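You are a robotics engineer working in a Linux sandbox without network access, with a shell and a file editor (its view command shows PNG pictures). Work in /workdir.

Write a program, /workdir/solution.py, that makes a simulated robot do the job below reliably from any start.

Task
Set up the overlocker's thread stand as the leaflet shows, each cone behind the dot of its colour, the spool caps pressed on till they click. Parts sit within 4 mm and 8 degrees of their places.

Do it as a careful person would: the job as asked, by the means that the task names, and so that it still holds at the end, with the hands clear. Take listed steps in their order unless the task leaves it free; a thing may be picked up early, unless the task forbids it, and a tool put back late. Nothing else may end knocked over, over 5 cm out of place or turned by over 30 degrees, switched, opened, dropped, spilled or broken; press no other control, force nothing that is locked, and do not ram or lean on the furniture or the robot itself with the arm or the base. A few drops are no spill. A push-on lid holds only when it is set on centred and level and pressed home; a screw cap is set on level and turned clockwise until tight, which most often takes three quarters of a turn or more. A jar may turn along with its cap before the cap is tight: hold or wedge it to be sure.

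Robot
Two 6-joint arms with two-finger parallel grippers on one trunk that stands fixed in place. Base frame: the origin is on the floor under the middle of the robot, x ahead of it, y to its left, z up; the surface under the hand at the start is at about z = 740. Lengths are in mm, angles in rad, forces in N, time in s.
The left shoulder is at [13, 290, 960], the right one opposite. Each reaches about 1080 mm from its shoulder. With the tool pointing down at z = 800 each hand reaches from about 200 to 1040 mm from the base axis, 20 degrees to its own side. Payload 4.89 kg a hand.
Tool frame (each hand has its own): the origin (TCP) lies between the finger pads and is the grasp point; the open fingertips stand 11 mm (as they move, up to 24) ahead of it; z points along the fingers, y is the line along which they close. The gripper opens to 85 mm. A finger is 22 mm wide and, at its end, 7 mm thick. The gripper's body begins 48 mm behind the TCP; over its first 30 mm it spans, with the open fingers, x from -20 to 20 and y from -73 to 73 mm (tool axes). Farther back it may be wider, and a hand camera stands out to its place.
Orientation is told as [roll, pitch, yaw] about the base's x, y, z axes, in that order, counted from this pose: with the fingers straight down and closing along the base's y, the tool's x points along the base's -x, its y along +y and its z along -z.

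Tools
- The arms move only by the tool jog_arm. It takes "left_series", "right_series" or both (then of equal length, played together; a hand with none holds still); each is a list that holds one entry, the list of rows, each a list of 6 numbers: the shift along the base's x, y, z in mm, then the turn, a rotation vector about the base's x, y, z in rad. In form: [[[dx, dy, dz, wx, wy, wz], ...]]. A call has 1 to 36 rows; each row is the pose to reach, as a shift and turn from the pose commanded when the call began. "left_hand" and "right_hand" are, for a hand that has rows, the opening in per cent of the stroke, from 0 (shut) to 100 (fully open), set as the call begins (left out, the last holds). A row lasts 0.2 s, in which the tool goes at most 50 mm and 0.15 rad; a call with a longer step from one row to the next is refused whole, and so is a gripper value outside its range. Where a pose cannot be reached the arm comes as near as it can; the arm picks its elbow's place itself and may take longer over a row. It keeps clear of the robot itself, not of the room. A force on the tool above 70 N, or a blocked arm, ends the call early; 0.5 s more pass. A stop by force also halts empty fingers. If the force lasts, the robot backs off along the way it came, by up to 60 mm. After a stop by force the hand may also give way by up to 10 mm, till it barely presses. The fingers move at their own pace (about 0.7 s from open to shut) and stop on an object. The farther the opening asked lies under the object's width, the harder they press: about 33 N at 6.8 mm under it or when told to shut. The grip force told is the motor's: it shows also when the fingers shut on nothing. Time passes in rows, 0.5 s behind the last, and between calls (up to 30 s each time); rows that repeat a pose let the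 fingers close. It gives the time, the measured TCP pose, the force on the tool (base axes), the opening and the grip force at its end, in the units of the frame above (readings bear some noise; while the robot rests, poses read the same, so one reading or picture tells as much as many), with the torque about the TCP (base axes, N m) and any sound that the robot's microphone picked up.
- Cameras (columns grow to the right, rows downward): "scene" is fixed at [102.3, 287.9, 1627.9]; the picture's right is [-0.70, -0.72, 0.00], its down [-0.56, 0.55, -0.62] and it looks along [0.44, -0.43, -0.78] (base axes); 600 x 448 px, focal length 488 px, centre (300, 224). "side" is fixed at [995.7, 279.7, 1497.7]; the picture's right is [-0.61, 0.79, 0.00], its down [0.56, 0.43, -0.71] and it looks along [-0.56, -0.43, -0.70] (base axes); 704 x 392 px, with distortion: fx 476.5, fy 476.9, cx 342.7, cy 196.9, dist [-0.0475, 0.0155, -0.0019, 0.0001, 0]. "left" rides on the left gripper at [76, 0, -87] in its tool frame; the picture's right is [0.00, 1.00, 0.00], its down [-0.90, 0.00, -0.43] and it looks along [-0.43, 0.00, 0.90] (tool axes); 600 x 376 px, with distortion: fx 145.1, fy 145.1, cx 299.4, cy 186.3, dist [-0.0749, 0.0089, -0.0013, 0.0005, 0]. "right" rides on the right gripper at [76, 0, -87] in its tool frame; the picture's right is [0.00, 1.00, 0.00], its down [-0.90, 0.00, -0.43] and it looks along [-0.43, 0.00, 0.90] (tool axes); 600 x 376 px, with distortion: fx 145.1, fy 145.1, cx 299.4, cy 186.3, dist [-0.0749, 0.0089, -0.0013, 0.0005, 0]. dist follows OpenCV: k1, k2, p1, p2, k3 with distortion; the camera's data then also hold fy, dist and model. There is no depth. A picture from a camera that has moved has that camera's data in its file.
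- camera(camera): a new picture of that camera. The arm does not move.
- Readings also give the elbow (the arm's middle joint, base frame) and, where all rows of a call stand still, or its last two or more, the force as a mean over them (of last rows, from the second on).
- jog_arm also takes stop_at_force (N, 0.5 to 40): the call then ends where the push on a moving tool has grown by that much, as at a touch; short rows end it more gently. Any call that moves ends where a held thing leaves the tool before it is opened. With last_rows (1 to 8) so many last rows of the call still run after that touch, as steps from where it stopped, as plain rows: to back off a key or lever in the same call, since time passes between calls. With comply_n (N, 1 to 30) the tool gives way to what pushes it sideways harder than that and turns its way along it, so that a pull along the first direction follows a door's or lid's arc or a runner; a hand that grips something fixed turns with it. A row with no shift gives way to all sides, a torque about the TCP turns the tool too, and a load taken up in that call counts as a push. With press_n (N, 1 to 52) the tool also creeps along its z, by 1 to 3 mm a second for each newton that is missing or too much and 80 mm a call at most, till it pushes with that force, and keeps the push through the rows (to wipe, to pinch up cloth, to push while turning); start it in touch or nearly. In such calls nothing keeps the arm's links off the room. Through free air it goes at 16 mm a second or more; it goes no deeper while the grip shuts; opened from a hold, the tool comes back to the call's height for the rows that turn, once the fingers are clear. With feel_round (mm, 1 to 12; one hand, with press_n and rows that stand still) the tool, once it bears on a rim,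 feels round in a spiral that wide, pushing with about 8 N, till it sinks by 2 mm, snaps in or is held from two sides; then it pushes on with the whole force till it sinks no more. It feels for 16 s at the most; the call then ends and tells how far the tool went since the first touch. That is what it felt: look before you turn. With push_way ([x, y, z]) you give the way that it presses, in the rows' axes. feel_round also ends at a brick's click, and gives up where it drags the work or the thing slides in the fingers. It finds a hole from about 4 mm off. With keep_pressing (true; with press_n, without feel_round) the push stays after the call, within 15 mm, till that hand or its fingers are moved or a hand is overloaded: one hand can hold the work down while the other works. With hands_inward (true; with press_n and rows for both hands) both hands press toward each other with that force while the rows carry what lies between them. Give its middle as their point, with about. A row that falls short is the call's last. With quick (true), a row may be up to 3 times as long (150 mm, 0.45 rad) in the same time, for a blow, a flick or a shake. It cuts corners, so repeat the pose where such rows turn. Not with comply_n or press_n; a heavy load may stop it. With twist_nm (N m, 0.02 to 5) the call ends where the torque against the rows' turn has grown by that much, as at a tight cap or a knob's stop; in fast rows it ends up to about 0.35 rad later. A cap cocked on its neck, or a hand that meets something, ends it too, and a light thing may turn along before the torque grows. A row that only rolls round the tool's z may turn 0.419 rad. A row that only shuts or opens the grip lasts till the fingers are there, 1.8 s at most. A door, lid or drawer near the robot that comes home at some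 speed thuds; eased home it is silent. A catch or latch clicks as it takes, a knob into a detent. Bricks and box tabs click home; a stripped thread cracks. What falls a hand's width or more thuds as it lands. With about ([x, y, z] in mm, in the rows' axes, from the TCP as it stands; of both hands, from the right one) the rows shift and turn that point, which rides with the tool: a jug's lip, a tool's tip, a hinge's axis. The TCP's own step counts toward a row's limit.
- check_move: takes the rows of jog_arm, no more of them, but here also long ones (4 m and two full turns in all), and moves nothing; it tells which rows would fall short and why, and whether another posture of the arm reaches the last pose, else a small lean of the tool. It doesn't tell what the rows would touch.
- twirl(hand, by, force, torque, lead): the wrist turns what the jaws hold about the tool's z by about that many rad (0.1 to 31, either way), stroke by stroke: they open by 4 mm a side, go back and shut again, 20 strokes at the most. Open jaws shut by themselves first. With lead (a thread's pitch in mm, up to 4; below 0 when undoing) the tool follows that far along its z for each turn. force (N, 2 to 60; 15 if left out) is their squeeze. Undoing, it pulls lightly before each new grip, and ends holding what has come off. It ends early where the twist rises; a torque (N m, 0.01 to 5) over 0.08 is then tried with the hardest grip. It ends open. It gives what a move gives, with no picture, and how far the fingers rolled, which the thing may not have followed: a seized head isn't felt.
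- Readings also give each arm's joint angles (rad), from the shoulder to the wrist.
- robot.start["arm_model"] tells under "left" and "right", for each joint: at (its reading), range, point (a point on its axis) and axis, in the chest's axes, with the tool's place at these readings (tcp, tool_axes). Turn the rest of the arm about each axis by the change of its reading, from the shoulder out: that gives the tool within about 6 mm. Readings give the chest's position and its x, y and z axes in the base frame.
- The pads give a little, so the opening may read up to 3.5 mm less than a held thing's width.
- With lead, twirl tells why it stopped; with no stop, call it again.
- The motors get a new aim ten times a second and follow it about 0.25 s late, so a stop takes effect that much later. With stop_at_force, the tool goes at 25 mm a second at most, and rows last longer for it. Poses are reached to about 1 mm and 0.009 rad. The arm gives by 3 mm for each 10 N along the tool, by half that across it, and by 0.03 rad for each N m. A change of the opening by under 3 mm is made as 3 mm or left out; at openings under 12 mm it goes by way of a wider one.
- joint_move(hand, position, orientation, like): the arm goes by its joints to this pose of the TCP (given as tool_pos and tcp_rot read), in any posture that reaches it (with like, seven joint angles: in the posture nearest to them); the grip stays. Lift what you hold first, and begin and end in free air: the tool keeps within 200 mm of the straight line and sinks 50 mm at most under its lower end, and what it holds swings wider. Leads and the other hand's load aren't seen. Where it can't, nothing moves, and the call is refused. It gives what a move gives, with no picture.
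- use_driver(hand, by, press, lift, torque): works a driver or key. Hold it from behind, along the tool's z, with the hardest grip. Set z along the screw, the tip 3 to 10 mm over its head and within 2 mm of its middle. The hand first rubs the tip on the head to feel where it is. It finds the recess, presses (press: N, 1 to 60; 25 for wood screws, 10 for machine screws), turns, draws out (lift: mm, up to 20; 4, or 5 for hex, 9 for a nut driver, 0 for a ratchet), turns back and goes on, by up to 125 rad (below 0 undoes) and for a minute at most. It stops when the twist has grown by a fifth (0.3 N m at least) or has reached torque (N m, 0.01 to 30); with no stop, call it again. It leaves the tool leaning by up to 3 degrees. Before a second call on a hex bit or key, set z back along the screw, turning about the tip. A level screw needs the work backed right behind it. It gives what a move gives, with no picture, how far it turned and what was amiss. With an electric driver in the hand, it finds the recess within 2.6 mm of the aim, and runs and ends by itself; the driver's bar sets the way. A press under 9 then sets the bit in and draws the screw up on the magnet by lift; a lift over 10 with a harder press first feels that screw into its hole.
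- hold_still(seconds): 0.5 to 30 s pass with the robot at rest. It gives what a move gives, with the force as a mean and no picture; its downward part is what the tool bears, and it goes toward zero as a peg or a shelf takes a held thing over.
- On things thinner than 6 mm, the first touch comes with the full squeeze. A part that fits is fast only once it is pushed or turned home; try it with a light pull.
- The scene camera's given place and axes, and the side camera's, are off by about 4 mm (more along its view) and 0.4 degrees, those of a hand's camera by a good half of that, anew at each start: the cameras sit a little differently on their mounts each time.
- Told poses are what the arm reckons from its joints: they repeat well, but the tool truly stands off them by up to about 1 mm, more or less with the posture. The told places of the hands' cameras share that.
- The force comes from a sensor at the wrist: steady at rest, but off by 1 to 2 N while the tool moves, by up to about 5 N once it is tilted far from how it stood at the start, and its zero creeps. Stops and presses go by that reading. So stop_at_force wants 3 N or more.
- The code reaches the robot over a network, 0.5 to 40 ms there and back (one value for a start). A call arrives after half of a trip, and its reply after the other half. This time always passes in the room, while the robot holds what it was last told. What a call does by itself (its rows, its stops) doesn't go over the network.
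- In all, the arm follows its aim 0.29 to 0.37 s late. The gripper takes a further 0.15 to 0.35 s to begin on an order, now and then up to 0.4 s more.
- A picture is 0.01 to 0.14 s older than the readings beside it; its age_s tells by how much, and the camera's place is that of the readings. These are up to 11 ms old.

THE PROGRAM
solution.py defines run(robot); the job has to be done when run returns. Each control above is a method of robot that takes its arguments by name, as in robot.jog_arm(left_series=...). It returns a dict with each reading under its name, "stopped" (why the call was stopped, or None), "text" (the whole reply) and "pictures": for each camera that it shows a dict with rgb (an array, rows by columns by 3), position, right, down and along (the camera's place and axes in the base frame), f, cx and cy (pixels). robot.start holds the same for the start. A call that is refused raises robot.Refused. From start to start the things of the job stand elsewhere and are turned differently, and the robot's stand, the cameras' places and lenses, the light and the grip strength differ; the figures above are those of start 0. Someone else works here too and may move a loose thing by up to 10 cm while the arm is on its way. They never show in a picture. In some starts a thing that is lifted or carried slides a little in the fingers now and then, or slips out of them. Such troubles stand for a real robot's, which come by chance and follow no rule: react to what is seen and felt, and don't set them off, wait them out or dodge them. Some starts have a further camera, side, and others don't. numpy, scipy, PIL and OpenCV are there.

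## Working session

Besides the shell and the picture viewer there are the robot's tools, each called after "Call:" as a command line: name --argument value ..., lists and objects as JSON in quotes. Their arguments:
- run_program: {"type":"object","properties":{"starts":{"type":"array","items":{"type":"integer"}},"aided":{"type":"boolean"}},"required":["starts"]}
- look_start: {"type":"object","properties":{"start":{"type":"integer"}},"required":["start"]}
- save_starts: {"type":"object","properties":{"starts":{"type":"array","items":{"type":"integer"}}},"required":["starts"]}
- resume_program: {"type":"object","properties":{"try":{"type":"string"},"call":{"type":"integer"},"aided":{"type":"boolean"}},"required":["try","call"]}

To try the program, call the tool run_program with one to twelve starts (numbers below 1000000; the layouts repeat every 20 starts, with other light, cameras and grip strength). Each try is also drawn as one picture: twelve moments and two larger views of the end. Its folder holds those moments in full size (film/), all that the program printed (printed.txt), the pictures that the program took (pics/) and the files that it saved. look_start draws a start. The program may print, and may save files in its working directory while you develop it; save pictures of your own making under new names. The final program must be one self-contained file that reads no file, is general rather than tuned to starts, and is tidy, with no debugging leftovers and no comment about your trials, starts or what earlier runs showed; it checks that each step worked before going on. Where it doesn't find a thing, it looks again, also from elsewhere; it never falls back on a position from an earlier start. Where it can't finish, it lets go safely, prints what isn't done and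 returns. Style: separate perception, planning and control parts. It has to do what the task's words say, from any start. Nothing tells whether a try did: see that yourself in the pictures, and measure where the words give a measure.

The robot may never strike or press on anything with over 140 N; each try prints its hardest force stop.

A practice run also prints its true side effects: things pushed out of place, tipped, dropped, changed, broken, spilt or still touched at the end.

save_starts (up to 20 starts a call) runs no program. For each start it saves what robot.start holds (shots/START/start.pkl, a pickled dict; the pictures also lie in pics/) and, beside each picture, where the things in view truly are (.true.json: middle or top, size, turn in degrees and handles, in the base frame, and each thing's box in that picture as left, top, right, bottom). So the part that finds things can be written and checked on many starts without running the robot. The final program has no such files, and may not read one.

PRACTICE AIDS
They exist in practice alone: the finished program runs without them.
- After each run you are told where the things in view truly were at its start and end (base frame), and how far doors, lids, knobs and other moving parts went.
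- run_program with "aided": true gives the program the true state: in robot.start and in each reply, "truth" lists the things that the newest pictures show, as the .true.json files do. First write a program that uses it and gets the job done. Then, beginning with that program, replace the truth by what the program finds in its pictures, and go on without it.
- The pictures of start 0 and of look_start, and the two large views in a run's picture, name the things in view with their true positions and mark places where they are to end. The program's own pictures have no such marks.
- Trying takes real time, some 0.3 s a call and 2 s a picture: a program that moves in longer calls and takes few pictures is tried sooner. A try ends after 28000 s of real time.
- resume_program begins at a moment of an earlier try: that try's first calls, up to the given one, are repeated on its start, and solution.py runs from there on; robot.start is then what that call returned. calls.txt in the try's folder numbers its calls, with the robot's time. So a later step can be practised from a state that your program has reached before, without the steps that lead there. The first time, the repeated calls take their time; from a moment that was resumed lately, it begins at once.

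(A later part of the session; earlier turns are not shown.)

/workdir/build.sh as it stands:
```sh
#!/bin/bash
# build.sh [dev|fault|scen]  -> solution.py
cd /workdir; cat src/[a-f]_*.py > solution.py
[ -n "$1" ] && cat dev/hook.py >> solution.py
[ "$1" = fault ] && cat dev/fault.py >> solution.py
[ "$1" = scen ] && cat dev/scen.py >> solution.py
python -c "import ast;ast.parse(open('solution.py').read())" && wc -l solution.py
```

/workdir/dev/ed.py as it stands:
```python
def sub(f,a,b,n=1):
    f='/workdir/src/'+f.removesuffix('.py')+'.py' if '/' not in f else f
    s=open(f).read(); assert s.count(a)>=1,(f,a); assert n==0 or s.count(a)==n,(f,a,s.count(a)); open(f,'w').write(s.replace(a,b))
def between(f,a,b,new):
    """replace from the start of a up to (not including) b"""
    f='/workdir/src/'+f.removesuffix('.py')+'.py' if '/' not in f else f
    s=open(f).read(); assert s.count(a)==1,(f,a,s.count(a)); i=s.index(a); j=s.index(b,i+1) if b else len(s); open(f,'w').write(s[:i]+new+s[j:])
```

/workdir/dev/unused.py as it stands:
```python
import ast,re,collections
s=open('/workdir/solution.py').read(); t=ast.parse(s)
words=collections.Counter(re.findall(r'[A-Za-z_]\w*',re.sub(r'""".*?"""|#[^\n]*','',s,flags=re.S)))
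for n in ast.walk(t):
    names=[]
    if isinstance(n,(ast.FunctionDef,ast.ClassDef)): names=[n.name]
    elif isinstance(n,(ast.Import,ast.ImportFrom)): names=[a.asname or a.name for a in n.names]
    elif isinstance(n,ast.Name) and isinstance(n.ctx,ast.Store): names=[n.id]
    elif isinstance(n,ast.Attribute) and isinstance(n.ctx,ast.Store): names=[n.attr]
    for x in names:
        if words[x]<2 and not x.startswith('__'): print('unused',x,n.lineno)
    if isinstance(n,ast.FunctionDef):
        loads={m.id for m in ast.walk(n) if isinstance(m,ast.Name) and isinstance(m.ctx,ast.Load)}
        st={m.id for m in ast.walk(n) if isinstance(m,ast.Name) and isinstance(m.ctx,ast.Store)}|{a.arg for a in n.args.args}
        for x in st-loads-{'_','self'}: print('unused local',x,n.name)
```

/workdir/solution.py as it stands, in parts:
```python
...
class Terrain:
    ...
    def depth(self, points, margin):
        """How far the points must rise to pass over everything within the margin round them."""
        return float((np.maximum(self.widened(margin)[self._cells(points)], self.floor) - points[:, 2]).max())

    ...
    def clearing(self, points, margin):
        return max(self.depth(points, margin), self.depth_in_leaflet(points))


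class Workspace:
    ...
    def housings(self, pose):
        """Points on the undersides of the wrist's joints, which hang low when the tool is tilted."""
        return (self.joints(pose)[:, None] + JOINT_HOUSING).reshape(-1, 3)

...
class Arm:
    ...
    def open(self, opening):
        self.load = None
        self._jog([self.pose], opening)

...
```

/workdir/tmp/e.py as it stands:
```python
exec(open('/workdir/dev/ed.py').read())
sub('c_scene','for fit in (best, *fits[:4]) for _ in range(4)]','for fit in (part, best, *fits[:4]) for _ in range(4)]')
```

```bash
cd /workdir; cat src/e_control.py; sed -n 1,300p src/f_job.py
```

```text
# ======================================================================================
# Control
# ======================================================================================

MOST_ROWS = 36      # in one call


class Mishap(Exception):
    """Something did not go as planned."""


class OutOfReach(Mishap):
    """The arm cannot get there."""


class DeadEnd(Mishap):
    """No picture shows the part, or there is no way to take hold of it or to fit it."""


class Dropped(Mishap):
    """The part has left the fingers."""

    def __init__(self, shape):
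        super().__init__(f"the {shape.name} slipped out of the fingers")
        self.shape = shape


class Arm:
    """One arm with its gripper and camera."""

    def __init__(self, robot, name):
        self.robot, self.name = robot, name
        self.side = 1 if name == "left" else -1
        root = np.add(robot.start["arm_model"][name]["point"][0], robot.start["chest position"])
        self.workspace = Workspace(root, self.side)
        self.mount = Pose()
        self.load = None    # the held part, with its pose in the tool frame
        self.width = 0      # of the held part
        self.snapped = False
        self._note(robot.start)

    def _note(self, reply):
        self.snapped |= "snap" in reply.get("text", "")
        if self.name + "_tool_pos" in reply:
            rotation = Rotation.from_euler("xyz", reply[self.name + "_tcp_rot"]).as_matrix()
            self.pose = Pose(reply[self.name + "_tool_pos"], rotation @ DOWN)
            self.gap = float(reply[self.name + "_finger_gap"])
            self.force = np.array(reply[self.name + "_wrist_force"], float)
        if self.load and (self.gap < self.width - 4 or "left the tool" in (reply.get("stopped") or "")):
            shape, self.load = self.load.shape, None
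            raise Dropped(shape)

    def _series(self, poses):
        rows = [[*map(float, pose.p - self.pose.p), *map(float, self.pose.turn_to(pose))] for pose in poses]
        return {self.name + "_series": [rows]}

    def _jog(self, poses, opening=None, **options):
        if opening is not None:
            options[self.name + "_hand"] = float(np.clip(opening / 0.85, 0, 100))
        try:
            reply = self.robot.jog_arm(**self._series(poses), **options)
        except self.robot.Refused as refusal:
            raise Mishap(f"a move was refused: {refusal}") from refusal
        self._note(reply)
        return reply["stopped"]

    def held(self):
        """The held part as it stands in the room."""
        return self.load and Thing(self.load.shape, self.pose * self.load.pose)

    def body(self, opening=None):
        """Points on the hand and on its load, in the tool frame."""
        skins = [hand_skin(round(gap)) for gap in (self.gap, opening) if gap is not None]
        return np.concatenate(skins + ([self.load.bulk()] if self.load else []))

    def look(self):
        reply = self.robot.camera(camera=self.name)
        self._note(reply)
        return View(reply["pictures"][self.name], self.pose, self.gap, self.mount)

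    def reaches(self, pose, rise=0):
        """Whether the arm gets to the pose, to that much above it and a little to either side."""
        aside = 6 * unit((pose.p - self.workspace.root) * [1, 1, 0])
        above = pose.shifted(rise * Z)
        poses = self.workspace.between(self.pose, above, 300, 0.8)[1:]
        first = len(poses)
        poses += [above.shifted(aside), above.shifted(-aside), pose.shifted(-aside), pose.shifted(aside)]
        try:
            text = self.robot.check_move(**self._series(poses))["text"]
        except self.robot.Refused:
            return False
        short_rows = re.findall(r"\d+", text.split("(")[0])
        return all(int(row) < first for row in short_rows) and "no clear" not in text

    def _rows(self, path, step):
        """The path from where the arm is, cut into steps that it can make."""
        rows = []
        for start, end in zip([self.pose, *path], path):
            count = max(np.linalg.norm(end.p - start.p) / step, np.linalg.norm(start.turn_to(end)) / 0.14)
            rows += [start.toward(end, share) for share in np.linspace(0, 1, int(count) + 2)[1:]]
        return rows

    def move(self, path, opening=None, step=30):
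        """Goes through the poses in free air."""
        end, rest = path[-1], [*path, path[-1]]
        for _ in range(8):
            rows = self._rows(rest, step)
            stopped, rest = self._jog(rows[:MOST_ROWS], opening), rows[MOST_ROWS:]
            if stopped:
                raise Mishap(f"the {self.name} arm was stopped: {stopped}")
            if not rest:
                break
        if np.linalg.norm(self.pose.p - end.p) > 4:
            self._jog([self.pose.toward(end, share) for share in (0.3, 0.6, 1, 1)])
        if np.linalg.norm(self.pose.p - end.p) > 8:
            raise Mishap(f"the {self.name} arm fell short")

    def rise(self, height, step=30):
        self.move([self.pose.shifted(height * Z)], step=step)

    def aim(self, pose, point=np.zeros(3), tolerance=0.5):
        """Brings a point of the tool frame exactly to where it is in that pose.

        The joints ignore very short moves, so each correction takes a run-up.
        """
        run_up = 8 * turn(self.workspace.bearing(pose) * Z) @ [0.6, 0.8, 0.4]
        for _ in range(3):
            miss = pose.apply(point) - self.pose.apply(point)
            if np.linalg.norm(miss[:2]) < tolerance and abs(miss[2]) < 3:
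                return
            self.move([pose.shifted(run_up), pose.shifted(run_up), pose])

    def feel(self, shift, force, step=5.0):
        """Goes straight by the shift till the push has grown by the force; tells whether it did."""
        shares = np.linspace(0, 1, min(MOST_ROWS, int(np.linalg.norm(shift) / step) + 1) + 1)[1:]
        poses = [self.pose.shifted(share * shift) for share in shares]
        return self._jog(poses, stop_at_force=force) is not None

    def lower(self, distance, force, step=5.0):
        return self.feel(-distance * Z, force, step)

    def open(self, opening):
        self.load = None
        self._jog([self.pose], opening)

    def shut(self):
        self._jog([self.pose], 0)
        return self.gap


# ======================================================================================
# Job
# ======================================================================================

ATTEMPTS = 14       # at one step
OVER_CONES, OVER_ALL = 66, 155  # heights above the mat
SETBACKS = (Mishap, ValueError, LookupError)    # the latter two: a fit to a picture broke down
TOUCH = 6           # the force that counts as a touch
# Where a part is tried, across and along the jaws, if it does not go in where it is aimed.
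TAPS = ([(0, 0)],
        [(0, 0), (1.6, 0), (-1.6, 0), (0.8, 1.4), (-0.8, -1.4), (-0.8, 1.4), (0.8, -1.4)],
        [(3.2, 0), (-3.2, 0), (2.4, 1.4), (-2.4, -1.4), (2.4, -1.4), (-2.4, 1.4), (0, 2.8), (0, -2.8)],
        [(0, 0), (4.8, 0), (-4.8, 0), (4, 1.4), (-4, -1.4), (4, -1.4), (-4, 1.4), (6.4, 0), (-6.4, 0)])


@dataclass(eq=False)
class Step:
    """One part's way onto the stand."""
    shape: Shape
    seat: Pose              # on the base
    entry: float            # how far it slides in or on
    needs: object = None    # the step whose part it goes on
    done: bool = False

    def __str__(self):
        return f"{self.shape.name} at {self.seat.p[1]:+.0f} mm along the base"


def steps_for(base, dots):
    """The leaflet's steps; each row is filled from the end that is far from its parts."""
    foot = BASE_HEIGHT - HOLE_DEPTH
    top = foot + SPINDLE.height
    layers = [([SPINDLE] * 4, foot, HOLE_DEPTH, 1), ([HOLDER] * 4, BASE_HEIGHT, top - BASE_HEIGHT, -1),
              ([CONES[dot] for dot in dots], BASE_HEIGHT + 4, top - BASE_HEIGHT - 4, 1),
              ([CAP] * 4, top - 14, 14, -1)]
    steps, below = [], [None] * 4
    for shapes, height, entry, side in layers:
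        below = [Step(shape, Pose((SPINDLE_X, y, height)), entry, needs)
                 for shape, y, needs in zip(shapes, SLOTS, below)]
        steps += sorted(below, key=lambda step: side * (base.pose * step.seat).p[1])
    mast = Step(MAST, Pose((MAST_X, 0, foot)), HOLE_DEPTH)
    return [*steps, mast, Step(GUIDE, Pose((MAST_X, 0, foot + MAST.height - 16)), 16, mast)]


class Job:
    def __init__(self, robot):
        self.left, self.right = Arm(robot, "left"), Arm(robot, "right")
        self.arm = None     # the one at work; the other is parked
        self.scene = None
        self.steps = []
        self.missing = {}   # for each shape that has gone astray, where it was last

    # ---- Getting about ----

    def over_all(self):
        """The height above the mat that clears whatever may stand there, seen or not."""
        return OVER_ALL + BASE_HEIGHT * all(thing.shape is not MAST for thing in self.scene.things())

    def travel(self, pose, opening=None, floor=None):
        """Goes to the pose; the empty hand passes over the floor's height, a load only over what is there."""
        arm, scene = self.arm, self.scene
        floor = self.over_all() if floor is None else floor
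        if arm.load:
            floor = 0 if len(scene.loose) + len(scene.fitted) + 1 >= len(self.steps) else OVER_CONES
        terrain = Terrain(scene, scene.things(), scene.level + floor)
        arm.move(arm.workspace.route(arm.pose, pose, arm.body(opening), terrain, bool(arm.load)), opening)

    def look_at(self, point, distance, yaw=None, tilt=0, opening=None, aside=0, floor=None):
        arm, scene = self.arm, self.scene
        floor = floor or self.over_all()
        yaw = -arm.side * np.pi / 2 if yaw is None else yaw
        hanging = max(0, arm.load.skin()[:, 2].max() - 20) if arm.load else 0
        terrain = Terrain(scene, scene.things(), scene.level + floor + hanging)
        poses = arm.workspace.viewpoints(np.array(point), distance * Z - aside * X, yaw, tilt, terrain,
                                         round(opening or arm.gap))
        pose = next((pose for pose in poses[:8] if arm.reaches(pose)), None)
        if pose is None:
            raise OutOfReach("no viewpoint is in reach")
        self.travel(pose, opening)
        return arm.look()

    def park(self):
        if self.arm:
            x, y, z = self.scene.home
            self.travel(Pose((np.clip(x - 50, 420, 550), y + 430 * self.arm.side, z + 300), DOWN))
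            self.arm = None

    def use(self, arm):
        if arm is not self.arm:
            self.park()
            self.arm = arm

    def arms_for(self, point):
        """Both arms, the better suited first."""
        aside = point[1] - self.scene.base.pose.p[1]
        in_reach_of_both = abs(aside) < 60 and point[0] > 380
        if self.arm and (in_reach_of_both or np.linalg.norm((point - self.arm.pose.p)[:2]) < 120):
            left_first = self.arm is self.left
        else:
            left_first = aside > -60 if point[0] > 380 else point[1] > 0
        return (self.left, self.right) if left_first else (self.right, self.left)

    # ---- Getting to know the table ----

    def look_for_base(self):
        for x, y in ((520, 0), (740, 0), (380, 0), (620, 200), (620, -200)):
            views = []
            for arm in (self.left, self.right) if y >= 0 else (self.right, self.left):
                lookout = Pose((x, y + 280 * arm.side, TABLE_LEVEL + 320), DOWN)
                arm.move([arm.pose.at_height(lookout.p[2]), lookout], 85)
                views.append(arm.look())
            found = [base for view in views if (base := find_base(view, (x + 40, y), (320, 400)))]
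            if found:
                return max(found, key=lambda base: base.score)
        raise Mishap("the base was not found")

    def survey(self, arm):
        """Pictures of that arm's side of the table."""
        self.use(arm)
        x, y, z = self.scene.home
        return [self.look_at((x + ahead, y + aside * arm.side, z), 300, 0, opening=85)
                for ahead, aside in ((-120, 340), (20, 280), (-110, 120))]

    def calibrate_camera(self, arm):
        """Finds how the camera really sits, from views all round the base; gives the base and its dots."""
        self.use(arm)
        across = -arm.side * np.pi / 2
        for last_round in (False, False, True):
            top = self.scene.base.pose.apply(BASE_HEIGHT * Z)
            floor = OVER_CONES if self.scene.rack else OVER_ALL
            views = [self.look_at(top, distance, yaw, tilt, floor=floor) for distance, yaw, tilt in (
                (270, -across, 0), (240, 0, 0.5), (240, across, 0.5), (190, across, 0))]
            base, mount = calibrate(self.scene.base, views)
            # One poor view means that the base was pushed meanwhile or, if it stays so, glare.
            if min(rate(base, [view])[0] for view in views) > 0.55 or (last_round and base.plausible):
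                self.scene.base, arm.mount = base, mount
                return base, read_dots(base, views)
            with contextlib.suppress(Mishap):
                self.relocate_base()
        raise Mishap(f"the {arm.name} camera could not be calibrated")

    def relocate_base(self):
        for ahead in (0, -80, 60):
            view = self.look_at(self.scene.base.pose.p + ahead * X, 300, 0)
            if self.scene.find_pushed_base([view]):
                return
        raise Mishap("the base was not found again")

    def get_to_know_table(self):
        scene = self.scene = Scene(self.look_for_base())
        self.use(self.left)
        views = {arm: self.survey(arm) for arm in (self.right, self.left)}
        if not scene.find_rack(views[self.left]):
            scene.find_rack(views[self.right])
        base, dots = max(map(self.calibrate_camera, views), key=lambda reading: reading[0].score)
        scene.level = base.pose.p[2]
        scene.base.pose = scene.base.pose.at_height(scene.level)
        for arm in views:
            for view in views[arm]:
                view.camera = view.told * arm.mount
        scene.take_stock(views[self.right] + views[self.left])
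        self.steps = steps_for(scene.base, dots)

    def open_seats(self, shape):
        """The seats that a part of that shape could have fallen into."""
        def alike(other):
            return other is shape or (other in CONES.values() and shape in CONES.values())
        return [self.scene.base.pose * step.seat for step in self.steps
                if alike(step.shape) and not step.done and (not step.needs or step.needs.done)]

    def sweeps(self, near):
        """Pictures of the table round that point, then of both its sides, each with the area they show."""
        x, y, z = self.scene.home
        near = np.array([np.clip(near[0], x - 200, x + 110), near[1], z])
        first, second = self.arms_for(near)
        self.use(first)
        yield [self.look_at(near + shift, 250, 0, opening=85) for shift in (
            (20, 70 * first.side, 0), (40, -70 * first.side, 0), (-80, 0, 0))], near[:2], (170, 220)
        for arm in (first, second):
            yield self.survey(arm), (x - 20, y + 310 * arm.side), (300, 370)

    def hunt(self, shape, near):
        """Yields matches for a part that has gone missing near the point, the likeliest first."""
        scene, doubtful = self.scene, []
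        for views, middle, reach in self.sweeps(near):
            if not scene.follow_base(views):
                scene.find_pushed_base(views)
            if shape in RODS:
                scene.find_pushed_rack(views)
            found = scene.find_strays(shape, views, middle, reach, self.open_seats(shape))
            yield from (part for part in found[:2] if part.plausible)
            doubtful += [part for part in found if not part.plausible]
        yield from best_first(doubtful)[:3]

    # ---- Picking ----

    def locate(self, shape):
        """A part of that shape; whatever has gone astray is sought first."""
        scene = self.scene
        while self.missing:
            part = self.seek(*self.missing.popitem())
            if part and part.shape is shape:
                return part
        parts = [thing for thing in scene.loose if thing.shape is shape]
        part = min(parts, default=None,     # a fallen one goes first, else the farthest
                   key=lambda part: (len(part.tries), part.pose.axis[2] > 0.8, -part.distance(scene.base)))
        part = part or self.seek(shape, scene.base.pose.p)
        if part is None:
            raise DeadEnd(f"no {shape.name} was found")
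        return part

    def seek(self, shape, near):
        """Finds one more part of that shape and notes it in the scene; None if there is none."""
        for match in self.hunt(shape, near):
            part = self.examine(match)
            if part:
                part = foot_toward(part, near) if shape is MAST else part
                part.examined = True
                self.scene.loose.append(part)
                return part
            self.scene.phantoms.append(match)
        return None

    def views_round(self, match):
        """Close pictures of the match from several sides, as far as the arms get there."""
        views = []
        self.scene.loose.append(match)      # the hand keeps clear of it meanwhile
        try:
            for arm in self.arms_for(match.centre):
                self.use(arm)
                for yaw, tilt in ((0, 0.6), (-np.pi / 2, 0.6), (-np.pi / 2, 0)):
                    with contextlib.suppress(Mishap):
                        views.append(self.look_at(match.centre, 170, yaw * arm.side, tilt, 60, 0, OVER_CONES))
                if len(views) > 1:
                    break
        finally:
            self.scene.loose.remove(match)
        return views

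    def examine(self, match):
        """Looks at a match from several sides; gives the part if it is real."""
        views = self.views_round(match)
        part = views and self.scene.examine(match, views, self.open_seats(match.shape))
        return part if part and part.plausible else None

    def is_seated(self, part, step):
        seat = self.scene.base.pose * step.seat
        turned = 0 if part.shape is not GUIDE else abs(wrap(part.pose.yaw - seat.yaw))
        return np.linalg.norm(part.pose.p - seat.p) < 3.5 and max(turned, part.tilt) < 0.1

    def measure(self, part, views, slack):
        """Updates the part's pose from the views, unless the newest shows that it has gone."""
        if part.examined and part.shape in RODS and abs(part.pose.axis[2]) > 0.95:
            return True     # a standing rod shows less well from above than it did from the sides
        others = self.scene.things(but=part)
        seen = refine(part, views[-1:], (slack, slack, 0.7, 0.02, 0.02, 0.05), others)
        if seen.score < (0.17 if part.shape in FAINT else 0.25) or seen.distance(part) > 2 * slack:
            return False
        if part.shape is SPINDLE and part.pose.axis[2] > 0.99:
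            views = views[:1]   # the nearer views show it end-on, and less exactly
        settled = max((self.scene.settle(start, views, others, self.open_seats(part.shape))
                       for start in (part, seen)), key=lambda fit: fit.score)
        unspun = turn_between(part.pose.axis, settled.pose.axis) @ part.pose.R
        part.pose = Pose(settled.pose.p, unspun) if part.shape.round else settled.pose
        part.score = settled.score
        return part.plausible

    def forget(self, part):
        """Notes that the part is not where, or not how, it was thought to be."""
        self.scene.loose.remove(part)
        self.missing[part.shape] = part.centre

    def doubt(self, part, patience):
        """After more than so many failed grips, the part is doubted and sought anew."""
        part.examined = False
        if len(part.tries) > patience:
            self.forget(part)
            self.scene.phantoms.append(part)

    def confirm(self, part, views, slack):
        if not self.measure(part, views, slack):
            self.forget(part)
            raise Mishap(f"the {part.shape.name} is no longer there")

    def close_in(self, part):
        """Measures the part from close above, a standing mast from a little aside; gives that view."""
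        rules, tall = part.shape.handling, part.shape.height * abs(part.pose.axis[2])
        yaw, aside = (0, 40) if tall > 120 else (None, 0)
        view = self.look_at(part.centre, 150 + tall / 2, yaw, 0, rules.width + rules.spare, aside, OVER_CONES)
        self.confirm(part, [view], 4)
        return view

    def prepare(self, part, step=None, near=None):
        """Closes in with an arm that can take the part to the step's seat or, failing that, to the mat.

        Gives the plan and the close view, or twice None.
        """
        first, second = self.arms_for(part.centre)
```

```bash
cd /workdir; sed -n 300,617p src/f_job.py
```

```text
        first, second = self.arms_for(part.centre)
        turns = [(first, True), (second, True)]
        if step and goes_straight(part):
            turns = [(first, False), (second, True), (first, True)]
        for arm, mat_will_do in turns:
            self.use(arm)
            with contextlib.suppress(OutOfReach):
                view = self.close_in(part)
                part.pose = facing_down(part, self.scene.base.pose)
                planner = Planner(self.scene, arm.workspace, arm.reaches, part)
                plan = step and planner.to_seat(self.scene.base.pose * step.seat, step.entry + HOVER + 10)
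                if not plan and mat_will_do:
                    plan = planner.to_mat(part.centre if near is None else near)
                if plan:
                    return plan, view
        return None, None

    def pick(self, part, plan, view):
        arm, grip = self.arm, plan.grip
        part.tries += (part.pose * plan.pick,)
        tips = (part.pose * plan.pick).apply(fingertip_depth(grip.opening) * Z)
        reach = part.skin()[:, 2].max() if part.shape is not GUIDE else part.centre[2] + 10
        hover = max(40, reach - tips[2] + 20)
        self.travel((part.pose * plan.pick).shifted(hover * Z), grip.opening, floor=0)
        views = [view, arm.look()]
        self.confirm(part, views, 1.5)
        target = part.pose * plan.pick
        if np.linalg.norm(arm.pose.turn_to(target)) > 0.2:
            self.forget(part)
            raise Mishap(f"the {part.shape.name} lies otherwise than it seemed")
        arm.aim(target.shifted(hover * Z), tolerance=0.7)
        if arm.lower(arm.pose.p[2] - target.p[2], TOUCH):
            if arm.pose.p[2] > target.p[2] + 4:
                self.doubt(part, 3)
                raise Mishap(f"the fingers met something over the {part.shape.name}")
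            arm.rise(2)
        self.confirm(part, [*views, arm.look()], 1.5)
        before = arm.pose.inverse() * part.pose
        if not -grip.give < arm.shut() - grip.width < 2:
            self.doubt(part, 1)
            raise Mishap(f"the jaws shut to {arm.gap:.0f} mm on the {part.shape.name}")
        self.scene.loose.remove(part)
        arm.load, arm.width = Thing(part.shape, squared(before, plan.pick.inverse())), arm.gap
        way = part.pose.axis if part.shape in RODS and part.pose.axis[2] > 0.96 else Z
        arm.move([arm.pose.shifted(self.way_out(part) * way)], step=12)

    def way_out(self, part):
        """How far straight up the part must go to be free of whatever it stands in or on."""
        terrain = Terrain(self.scene, self.scene.things(), self.scene.level)
        return max(0, terrain.depth(part.bulk(), 2)) + 15

    # ---- Placing ----

    def distrust_hold(self):
        """Takes the load to hang lower than it was thought to; gives the mishap to raise."""
        arm = self.arm
        arm.load.pose = arm.pose.inverse() * arm.held().pose.shifted(-HOVER * Z)
        return Mishap(f"the {arm.load.shape.name} has shifted in the fingers")

    def hover_over(self, step, plan, picked):
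        """Carries the load over its seat and measures both; gives the part's pose when seated."""
        arm, scene, confirmed = self.arm, self.scene, False
        for _ in range(4):
            spin = plan.place * plan.pick.inverse()
            tool = scene.base.pose * step.seat * spin * arm.load.pose.inverse()
            self.travel(tool.shifted((step.entry + HOVER) * Z))
            view = arm.look()
            if abs(arm.gap - arm.width) > 1.5:
                raise self.distrust_hold()
            seen = measure_load(view, Thing(step.shape, arm.pose * picked), scene.things())
            arm.load = Thing(step.shape, arm.pose.inverse() * seen.pose, seen.score)
            if scene.follow_base([view], seen) or confirmed:
                return scene.base.pose * step.seat * spin
            before = scene.base.centre
            self.relocate_base()
            confirmed = np.linalg.norm(scene.base.centre - before) < 2
        raise Mishap("the base does not stay put")

    def insert(self, step, plan):
        """Lowers the load into its seat, feeling round for it if need be."""
        arm, picked = self.arm, self.arm.load.pose
        for taps in TAPS:
            seated = self.hover_over(step, plan, picked)
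            tool, in_air = seated * arm.load.pose.inverse(), arm.force
            along = unit(tool.R[:, 1] * [1, 1, 0])
            for a, b in taps:
                offset = a * np.cross(along, Z) + b * along
                arm.aim(tool.shifted(offset + (step.entry + 10) * Z), arm.load.pose.p)
                if np.linalg.norm(arm.force - in_air) > TOUCH and not arm.load.plausible:
                    raise self.distrust_hold()
                if self.slide_home(step, seated.p[2]):
                    return
                arm.rise(max(5, seated.p[2] + step.entry + 10 - arm.held().pose.p[2]))
        raise DeadEnd(f"the {step.shape.name} does not go into its seat")

    def slide_home(self, step, level):
        """Lowers the load, and presses a cap; tells whether it went in or on."""
        arm = self.arm

        def short():
            return arm.held().pose.p[2] - level

        if not arm.lower(short() + 10, TOUCH):
            raise self.distrust_hold()
        if short() > step.entry - 7:
            return False
        if step.shape is CAP:
            for force in (25, 35):
                if not arm.snapped:
                    arm.lower(force * 0.7, force, step=1)
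            return arm.snapped
        if short() > 4:
            arm.lower(short() + 6, 2 * TOUCH, step=3)
        return True

    def let_go(self, opening, top):
        """Opens the jaws and lifts them over that height."""
        arm = self.arm
        arm.open(opening)
        arm.rise(max(20, top + 45 - arm.pose.p[2]))

    def set_down(self, hold, spot, opening):
        arm = self.arm
        tool = spot * hold
        sag = max(0, spot.apply(arm.load.shape.skin)[:, 2].min() - tool.apply(arm.load.skin())[:, 2].min())
        self.travel(tool.shifted((25 + sag) * Z))
        arm.lower(35 + sag, TOUCH / 2, step=3)
        part = arm.held()
        self.let_go(opening, part.skin()[:, 2].max())
        if part.shape in RODS:
            settled = part if part.tilt > 1.5 else None     # a steeper one topples
        else:
            settled = self.examine(part)                    # it may have tipped over
        if settled:
            self.scene.loose.append(settled)
        else:
            self.missing[part.shape] = part.centre

    def check_seated(self, step, felt_seated):
        """Whether the part shows in its seat: from above if it also felt so, or else from several sides."""
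        part, others = Thing(step.shape, self.scene.base.pose * step.seat), self.scene.things()
        seen = refine(part, [self.arm.look()], (1, 1, 1.5, 0.01, 0.01, 0.02), others)
        if felt_seated and seen.score > SURE and self.is_seated(seen, step):
            return True
        views = self.views_round(part)
        seen = views and refine(part, views, PERCHED, others)
        return bool(seen) and seen.score > PLAUSIBLE and self.is_seated(seen, step)

    # ---- The steps ----

    def make_room(self, part):
        """Frees a part that no grip suits: a twin goes first, a neighbour is taken away, or it is pushed."""
        part.tries += (None,)
        if any(other.shape is part.shape and not other.tries for other in self.scene.loose):
            return
        for other in self.in_the_way(part):
            away = part.centre + 200 * unit((other.centre - part.centre) * [1, 1, 0])
            plan, view = self.prepare(other, near=away)
            if plan:
                self.pick(other, plan, view)
                self.set_down(plan.place, plan.spot, plan.grip.opening)
                return
        self.shove(part)

    def in_the_way(self, part):
        """The part's loose neighbours, the nearest first, if it could be gripped without them."""
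        neighbours = [other for other in self.scene.loose if other is not part and part.gap_to(other) < 90
                      and not (other.shape in RODS and other.pose.axis[2] > 0.95)]
        cleared = copy.copy(self.scene)
        cleared.loose = [thing for thing in self.scene.loose if thing not in neighbours]
        if neighbours and any(Planner(cleared, arm.workspace, lambda *_: True, part).to_mat(part.centre)
                              for arm in (self.left, self.right)):
            return sorted(neighbours, key=part.gap_to)
        return []

    def shove(self, part):
        """Pushes the part into the open with shut fingers."""
        for arm in self.arms_for(part.centre):
            self.use(arm)
            plan = Planner(self.scene, arm.workspace, arm.reaches, part).shove()
            if plan:
                start, shift = plan
                hover = np.ptp(part.skin()[:, 2]) + 25
                self.travel(start.shifted(hover * Z), 0, floor=0)
                arm.aim(start.shifted(hover * Z), tolerance=0.7)
                self.forget(part)
                if arm.lower(hover, TOUCH):
                    arm.rise(2)
                arm.feel(shift, TOUCH)
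                arm.move([arm.pose.shifted(-5 * unit(shift))])
                arm.rise(hover)
                self.missing[part.shape] = arm.pose.p
                return
        self.forget(part)
        raise DeadEnd(f"no grip suits the {part.shape.name}")

    def attempt(self, step):
        """Takes a part to its seat, or at least a stage toward that; tells whether it is seated."""
        scene = self.scene
        part = self.locate(step.shape)
        if self.is_seated(part, step) and step.shape is not CAP:
            scene.loose.remove(part)
            return True
        plan, view = self.prepare(part, step)
        if plan is None:
            self.make_room(part)
            return False
        arm = self.arm
        self.pick(part, plan, view)
        if plan.spot:
            self.set_down(plan.place, plan.spot, plan.grip.opening)
            return False
        arm.snapped = False
        try:
            self.insert(step, plan)
        except Dropped:
            if not (arm.snapped and step.shape is CAP):
                raise
        except Mishap:
            self.put_aside(plan)
            raise
        seat = scene.base.pose * step.seat
        felt_seated = arm.load and abs(arm.held().pose.p[2] - seat.p[2]) < 5
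        self.let_go(plan.grip.opening, seat.p[2] + max(step.shape.height, step.entry))
        if arm.snapped if step.shape is CAP else self.check_seated(step, felt_seated):
            return True
        self.missing[step.shape] = seat.p
        raise Mishap(f"the {step.shape.name} does not show in its seat")

    def put_aside(self, plan):
        """Sets the load down on the mat: upright or, if it is a rod, as flat as its grip allows."""
        arm = self.arm
        arm.rise(self.way_out(arm.held()))
        planner = Planner(self.scene, arm.workspace, arm.reaches, arm.held())
        for angle in arm.load.shape.handling.rights or (np.pi / 2, 1.25, 1, 0.75):
            if landing := planner.landing(plan.grip, angle, arm.pose.p):
                self.set_down(*landing, plan.grip.opening)
                return

    def free_hand(self):
        """Lowers what the hand still holds till it touches, lets go and lifts the hand."""
        arm = self.arm
        if arm is None:
            return
        if arm.load:
            arm.lower(170, TOUCH)
        arm.open(min(85, arm.gap + 22) if arm.gap > 5 else 45)
        arm.rise(max(10, self.scene.level + 150 - arm.pose.p[2]))

    def recover(self, mishap):
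        """Notes what has gone astray and frees the hand."""
        arm = self.arm
        if isinstance(mishap, Dropped):
            self.missing[mishap.shape] = arm.pose.p
        elif arm and arm.load:
            self.missing[arm.load.shape] = arm.pose.p
        for _ in range(2):
            with contextlib.suppress(Mishap):
                return self.free_hand()

    def carry_out(self, step):
        dead_ends = 0
        for _ in range(ATTEMPTS):
            try:
                if self.attempt(step):
                    step.done = True
                    self.scene.fitted.append((step.shape, step.seat))
                    return
            except SETBACKS as mishap:
                print(f"{step}: {mishap}")
                self.recover(mishap)
                dead_ends += isinstance(mishap, DeadEnd)
                if dead_ends == 3:
                    return

    def run(self):
        try:
            self.get_to_know_table()
        except SETBACKS as mishap:
            print(f"Not done: the whole stand, because {mishap}")
            return
        # Each step gets a second chance before the guide comes over the cones.
        for step in (*self.steps[:-2] * 2, *self.steps[-2:] * 2):
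            if not step.done and (step.needs is None or step.needs.done):
                self.carry_out(step)
        with contextlib.suppress(Mishap):
            self.park()
        for step in self.steps:
            if not step.done:
                print(f"Not done: {step}")


def facing_down(part, base):
    """The part's pose, spun so that its x points downward or, if it is round and upright, as the base's."""
    axis = part.pose.axis
    if not part.shape.round and (part.shape is GUIDE or axis[2] > 0.9):
        return part.pose
    wish = base.R[:, 0] if abs(axis[2]) > 0.995 else -Z
    x = unit(wish - (wish @ axis) * axis)
    return Pose(part.pose.p, np.c_[x, np.cross(axis, x), axis])


def foot_toward(rod, point):
    """A fallen rod with two like ends, taken to have toppled away from the point."""
    nearer = np.linalg.norm((rod.top - point)[:2]) < np.linalg.norm((rod.pose.p - point)[:2])
    return end_for_end(rod) if rod.pose.axis[2] < -0.5 or (rod.pose.axis[2] < 0.5 and nearer) else rod


def squared(measured, planned):
    """A part's pose in the tool frame once the pads have centred and aligned it."""
    pads = 12 * Z
    error = measured * planned.inverse()
    pitch = turn(Pose().turn_to(error) * Y)
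    return Pose((error.apply(pads) - pitch @ pads) * [1, 0, 1], pitch) * planned


def run(robot):
    Job(robot).run()
```

```bash
cd /workdir; ls runs/056_start719 runs/056_start716; grep -n "PRINT" runs/056_start719/log.txt | head -40; cat dev/lg.sh; bash dev/lg.sh 056_start719 690 800 | cut -c1-220 | head -80
```

```text
runs/056_start716:
calls.txt
data.pkl
film
film.png
log.txt
pics
printed.txt
solution.py

runs/056_start719:
calls.txt
data.pkl
film
film.png
log.txt
pics
printed.txt
solution.py
194:263.6 PRINT FAULT cone holder row 29 of 36 [749.1, -30.0, 900.3]
197:272.2 PRINT cone holder at +96 mm along the base: the cone holder slipped out of the fingers
258:347.9 PRINT FAULT cone holder row 10 of 27 [593.0, -288.6, 801.9]
262:352.7 PRINT cone holder at +32 mm along the base: the cone holder slipped out of the fingers
322:427.9 PRINT FAULT cone holder row 13 of 28 [705.4, -221.8, 802.0]
325:433.3 PRINT cone holder at -32 mm along the base: the cone holder slipped out of the fingers
412:537.8 PRINT FAULT blue cone row 20 of 35 [728.9, 22.9, 892.3]
415:544.7 PRINT blue cone at -96 mm along the base: the blue cone slipped out of the fingers
507:699.2 PRINT FAULT red cone row 16 of 24 [722.7, -19.7, 901.8]
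510:705.3 PRINT red cone at -32 mm along the base: the red cone slipped out of the fingers
549:773.9 PRINT red cone at -32 mm along the base: the red cone slipped out of the fingers
604:894.7 PRINT red cone at -32 mm along the base: no red cone was found
634:955.5 PRINT red cone at -32 mm along the base: no red cone was found
664:1017.5 PRINT red cone at -32 mm along the base: no red cone was found
765:1140.5 PRINT FAULT spool cap row 8 of 27 [826.8, -239.1, 868.1]
768:1145.0 PRINT spool cap at +32 mm along the base: the spool cap slipped out of the fingers
867:1291.7 PRINT red cone at -32 mm along the base: no red cone was found
897:1353.1 PRINT red cone at -32 mm along the base: no red cone was found
927:1412.5 PRINT red cone at -32 mm along the base: no red cone was found
975:1467.7 PRINT FAULT thread guide row 3 of 24 [668.2, -40.4, 862.8]
978:1471.7 PRINT thread guide at +0 mm along the base: the thread guide slipped out of the fingers
1027:1545.2 PRINT Not done: red cone at -32 mm along the base
1028:1545.2 PRINT Not done: spool cap at -32 mm along the base
1029:1545.2 PRINT done 16/18 clock 1545 cpu 352 calls 844 pics 231 taps {}
#!/bin/bash
# lg.sh run t0 t1 [width] : condensed log
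awk -v a=$2 -v b=$3 '$1>=a && $1<=b' /workdir/runs/$1/log.txt | grep -v "   pic\|jog.*\] gap [0-9.]* $\|changed by as much\|follow_base True\|attempt .*True\|^[0-9.]* locate\|^[0-9.]* pick \[\|slide_home\|  ! " | sed 's/ cpu[0-9.]*//; s/  */ /g; s/\[ /[/g; s/ mm along the base//; s/, \[View[^]]*\], [0-9.]*//' | cut -c1-${4:-230}
690.6 measure [red cone@[745.3 158.5 781.9] ax[0 0 100] s0.79 (err [0.3 -1.5 -0.1] tilt 0)] -> True
690.6 to_seat -> Plan lean 0.00 above True w 40 give 3.5 spot None
693.3 measure [red cone@[745.1 158.7 781.7] ax[0 0 100] s0.79 (err [0.1 -1.3 -0.3] tilt 0)] -> True
696.2 measure [red cone@[745. 158.6 781.3] ax[0 0 100] s0.75 (err [0. -1.4 -0.7] tilt 0)] -> True
699.2 PRINT FAULT red cone row 16 of 24 [722.7, -19.7, 901.8]
705.3 PRINT red cone at -32: the red cone slipped out of the fingers
717.9 find_strays -> [red cone@[620.3 23.9 769.8] ax[-96 -29 -7] s0.50 (err [0.3 -0.1 0.8] tilt 94)]
738.4 examine -> red cone@[619.9 23.4 769. ] ax[-96 -26 -7] s0.60 (err [-0.1 -0.6 -0. ] tilt 94)
756.0 measure [red cone@[621.1 23.9 770.6] ax[-95 -28 -15] s0.63 (err [1.1 -0.1 1.6] tilt 94)] -> True
756.0 to_seat -> None
756.0 landing -> [P[-0. -7.2 57.5] z[0 71 -71] y[-100 0 0], P[634.8 -230. 749.5] z[0 0 100] y[0 -100 0]]
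756.0 to_mat -> Plan lean 0.79 above True w 40 give 3.5 spot P[634.8 -230. 749.5] z[0 0 100] y[0 -100 0]
761.7 measure [red cone@[620. 23.4 769.2] ax[-96 -27 -7] s0.60 (err [0. -0.6 0.2] tilt 94)] -> True
767.8 measure [red cone@[619.8 23.3 769.1] ax[-96 -27 -7] s0.62 (err [-0.2 -0.7 0.1] tilt 94)] -> True
773.9 jog l 35 [604.6, -35.7, 832.8] [0.369, 0.536, -2.476] F [-2.2, 0.4, 2.3] gap 9.9 ['stopped in row 9 (left hand): the held thing left the tool; the commanded pose is now the measured one']
773.9 PRINT red cone at -32: the red cone slipped out of the fingers
775.4 jog l 1 [604.6, -35.8, 832.9] [0.37, 0.534, -2.476] F [-1.9, 0.2, 2.3] gap 31.6 ['heard: thud, thud']
789.6 find_strays -> []
```

```bash
cd /workdir; awk '$1>=760 && $1<=777' runs/056_start719/log.txt | cut -c1-260; awk 'length>110 {print FILENAME": "FNR": "$0}' src/*.py
```

```text
761.7    jog l 22 [596.9, 16.8, 828.7] [-0.004, 0.932, -2.859] F [-0.5, -0.1, 3.2] gap 62.9 
761.7    pic 116
761.7 measure [red cone@[620.   23.4 769.2] ax[-96 -27  -7] s0.60 (err [ 0.  -0.6  0.2] tilt 94), [View, View], 1.50] -> True cpu0.2
763.5    jog l 4 [596.8, 16.0, 829.1] [0.002, 0.857, -2.864] F [-1.0, 0.1, 2.8] gap 62.9 
764.9    jog l 4 [596.3, 16.9, 829.3] [-0.01, 0.855, -2.875] F [-0.5, 0.5, 3.2] gap 62.9 
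767.8    jog l 11 [596.0, 16.7, 774.6] [-0.01, 0.857, -2.875] F [-0.5, -0.2, 2.8] gap 62.9 
767.8    pic 117
767.8 measure [red cone@[619.8  23.3 769.1] ax[-96 -27  -7] s0.62 (err [-0.2 -0.7  0.1] tilt 94), [View, View, View], 1.50] -> True cpu0.3
770.3    jog l 1 [595.9, 16.7, 774.5] [-0.01, 0.857, -2.875] F [-0.9, -0.1, 2.8] gap 40.1 
771.5    jog l 3 [595.9, 16.8, 790.0] [-0.01, 0.855, -2.875] F [-0.7, -0.2, 2.1] gap 40.1 
771.5 pick [red cone@[619.8  23.3 769.1] ax[-96 -27  -7] s0.62 (err [ -0.2  -0.7 -15.9] tilt 94), Plan lean 0.79 above True w 40 give 3.5 spot P[ 634.8 -230.   749.5] z[  0   0 100] y[   0 -100    0], View] -> None cpu0.8
773.9    jog l 35 [604.6, -35.7, 832.8] [0.369, 0.536, -2.476] F [-2.2, 0.4, 2.3] gap 9.9 ['stopped in row 9 (left hand): the held thing left the tool; the commanded pose is now the measured one']
773.9   ! set_down the red cone slipped out of the fingers
773.9   ! attempt the red cone slipped out of the fingers
773.9 PRINT red cone at -32 mm along the base: the red cone slipped out of the fingers
775.4    jog l 1 [604.6, -35.8, 832.9] [0.37, 0.534, -2.476] F [-1.9, 0.2, 2.3] gap 31.6 ['heard: thud, thud']
776.9    jog l 4 [604.2, -35.6, 899.4] [0.37, 0.534, -2.476] F [-1.8, -0.1, 1.6] gap 31.6 
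src/d_plan.py: 275:         if strain >= 1 or terrain.depth(skin, 2) >= 0 or terrain.clearing(self.workspace.housings(tool), 9) > 0:
```

```bash
cd /workdir; python - <<'E'
exec(open('dev/ed.py').read())
sub('d_plan','''        if strain >= 1 or terrain.depth(skin, 2) >= 0 or terrain.clearing(self.workspace.housings(tool), 9) > 0:
            return np.inf
''','''        wrist = self.workspace.housings(tool)
        if strain >= 1 or terrain.depth(skin, 2) >= 0 or terrain.clearing(wrist, 9) > 0:
            return np.inf
''',1)
E
./build.sh; awk 'length>110' solution.py; python dev/unused.py; python -m pyflakes solution.py 2>&1 | head; python -c "import ast;ast.parse(open('solution.py').read())"; wc -l solution.py; grep -n "open(\|pickle\|truth\|import os\|start0\|trial" solution.py; cp solution.py dev/solution_final1.py
```

```text
2353 solution.py
unused local eye edges
unused local eye edges
unused local eye edges
python3.13: No module named pyflakes
2353 solution.py
1730:    def open(self, opening):
2154:        arm.open(opening)
2282:        arm.open(min(85, arm.gap + 22) if arm.gap > 5 else 45)
```

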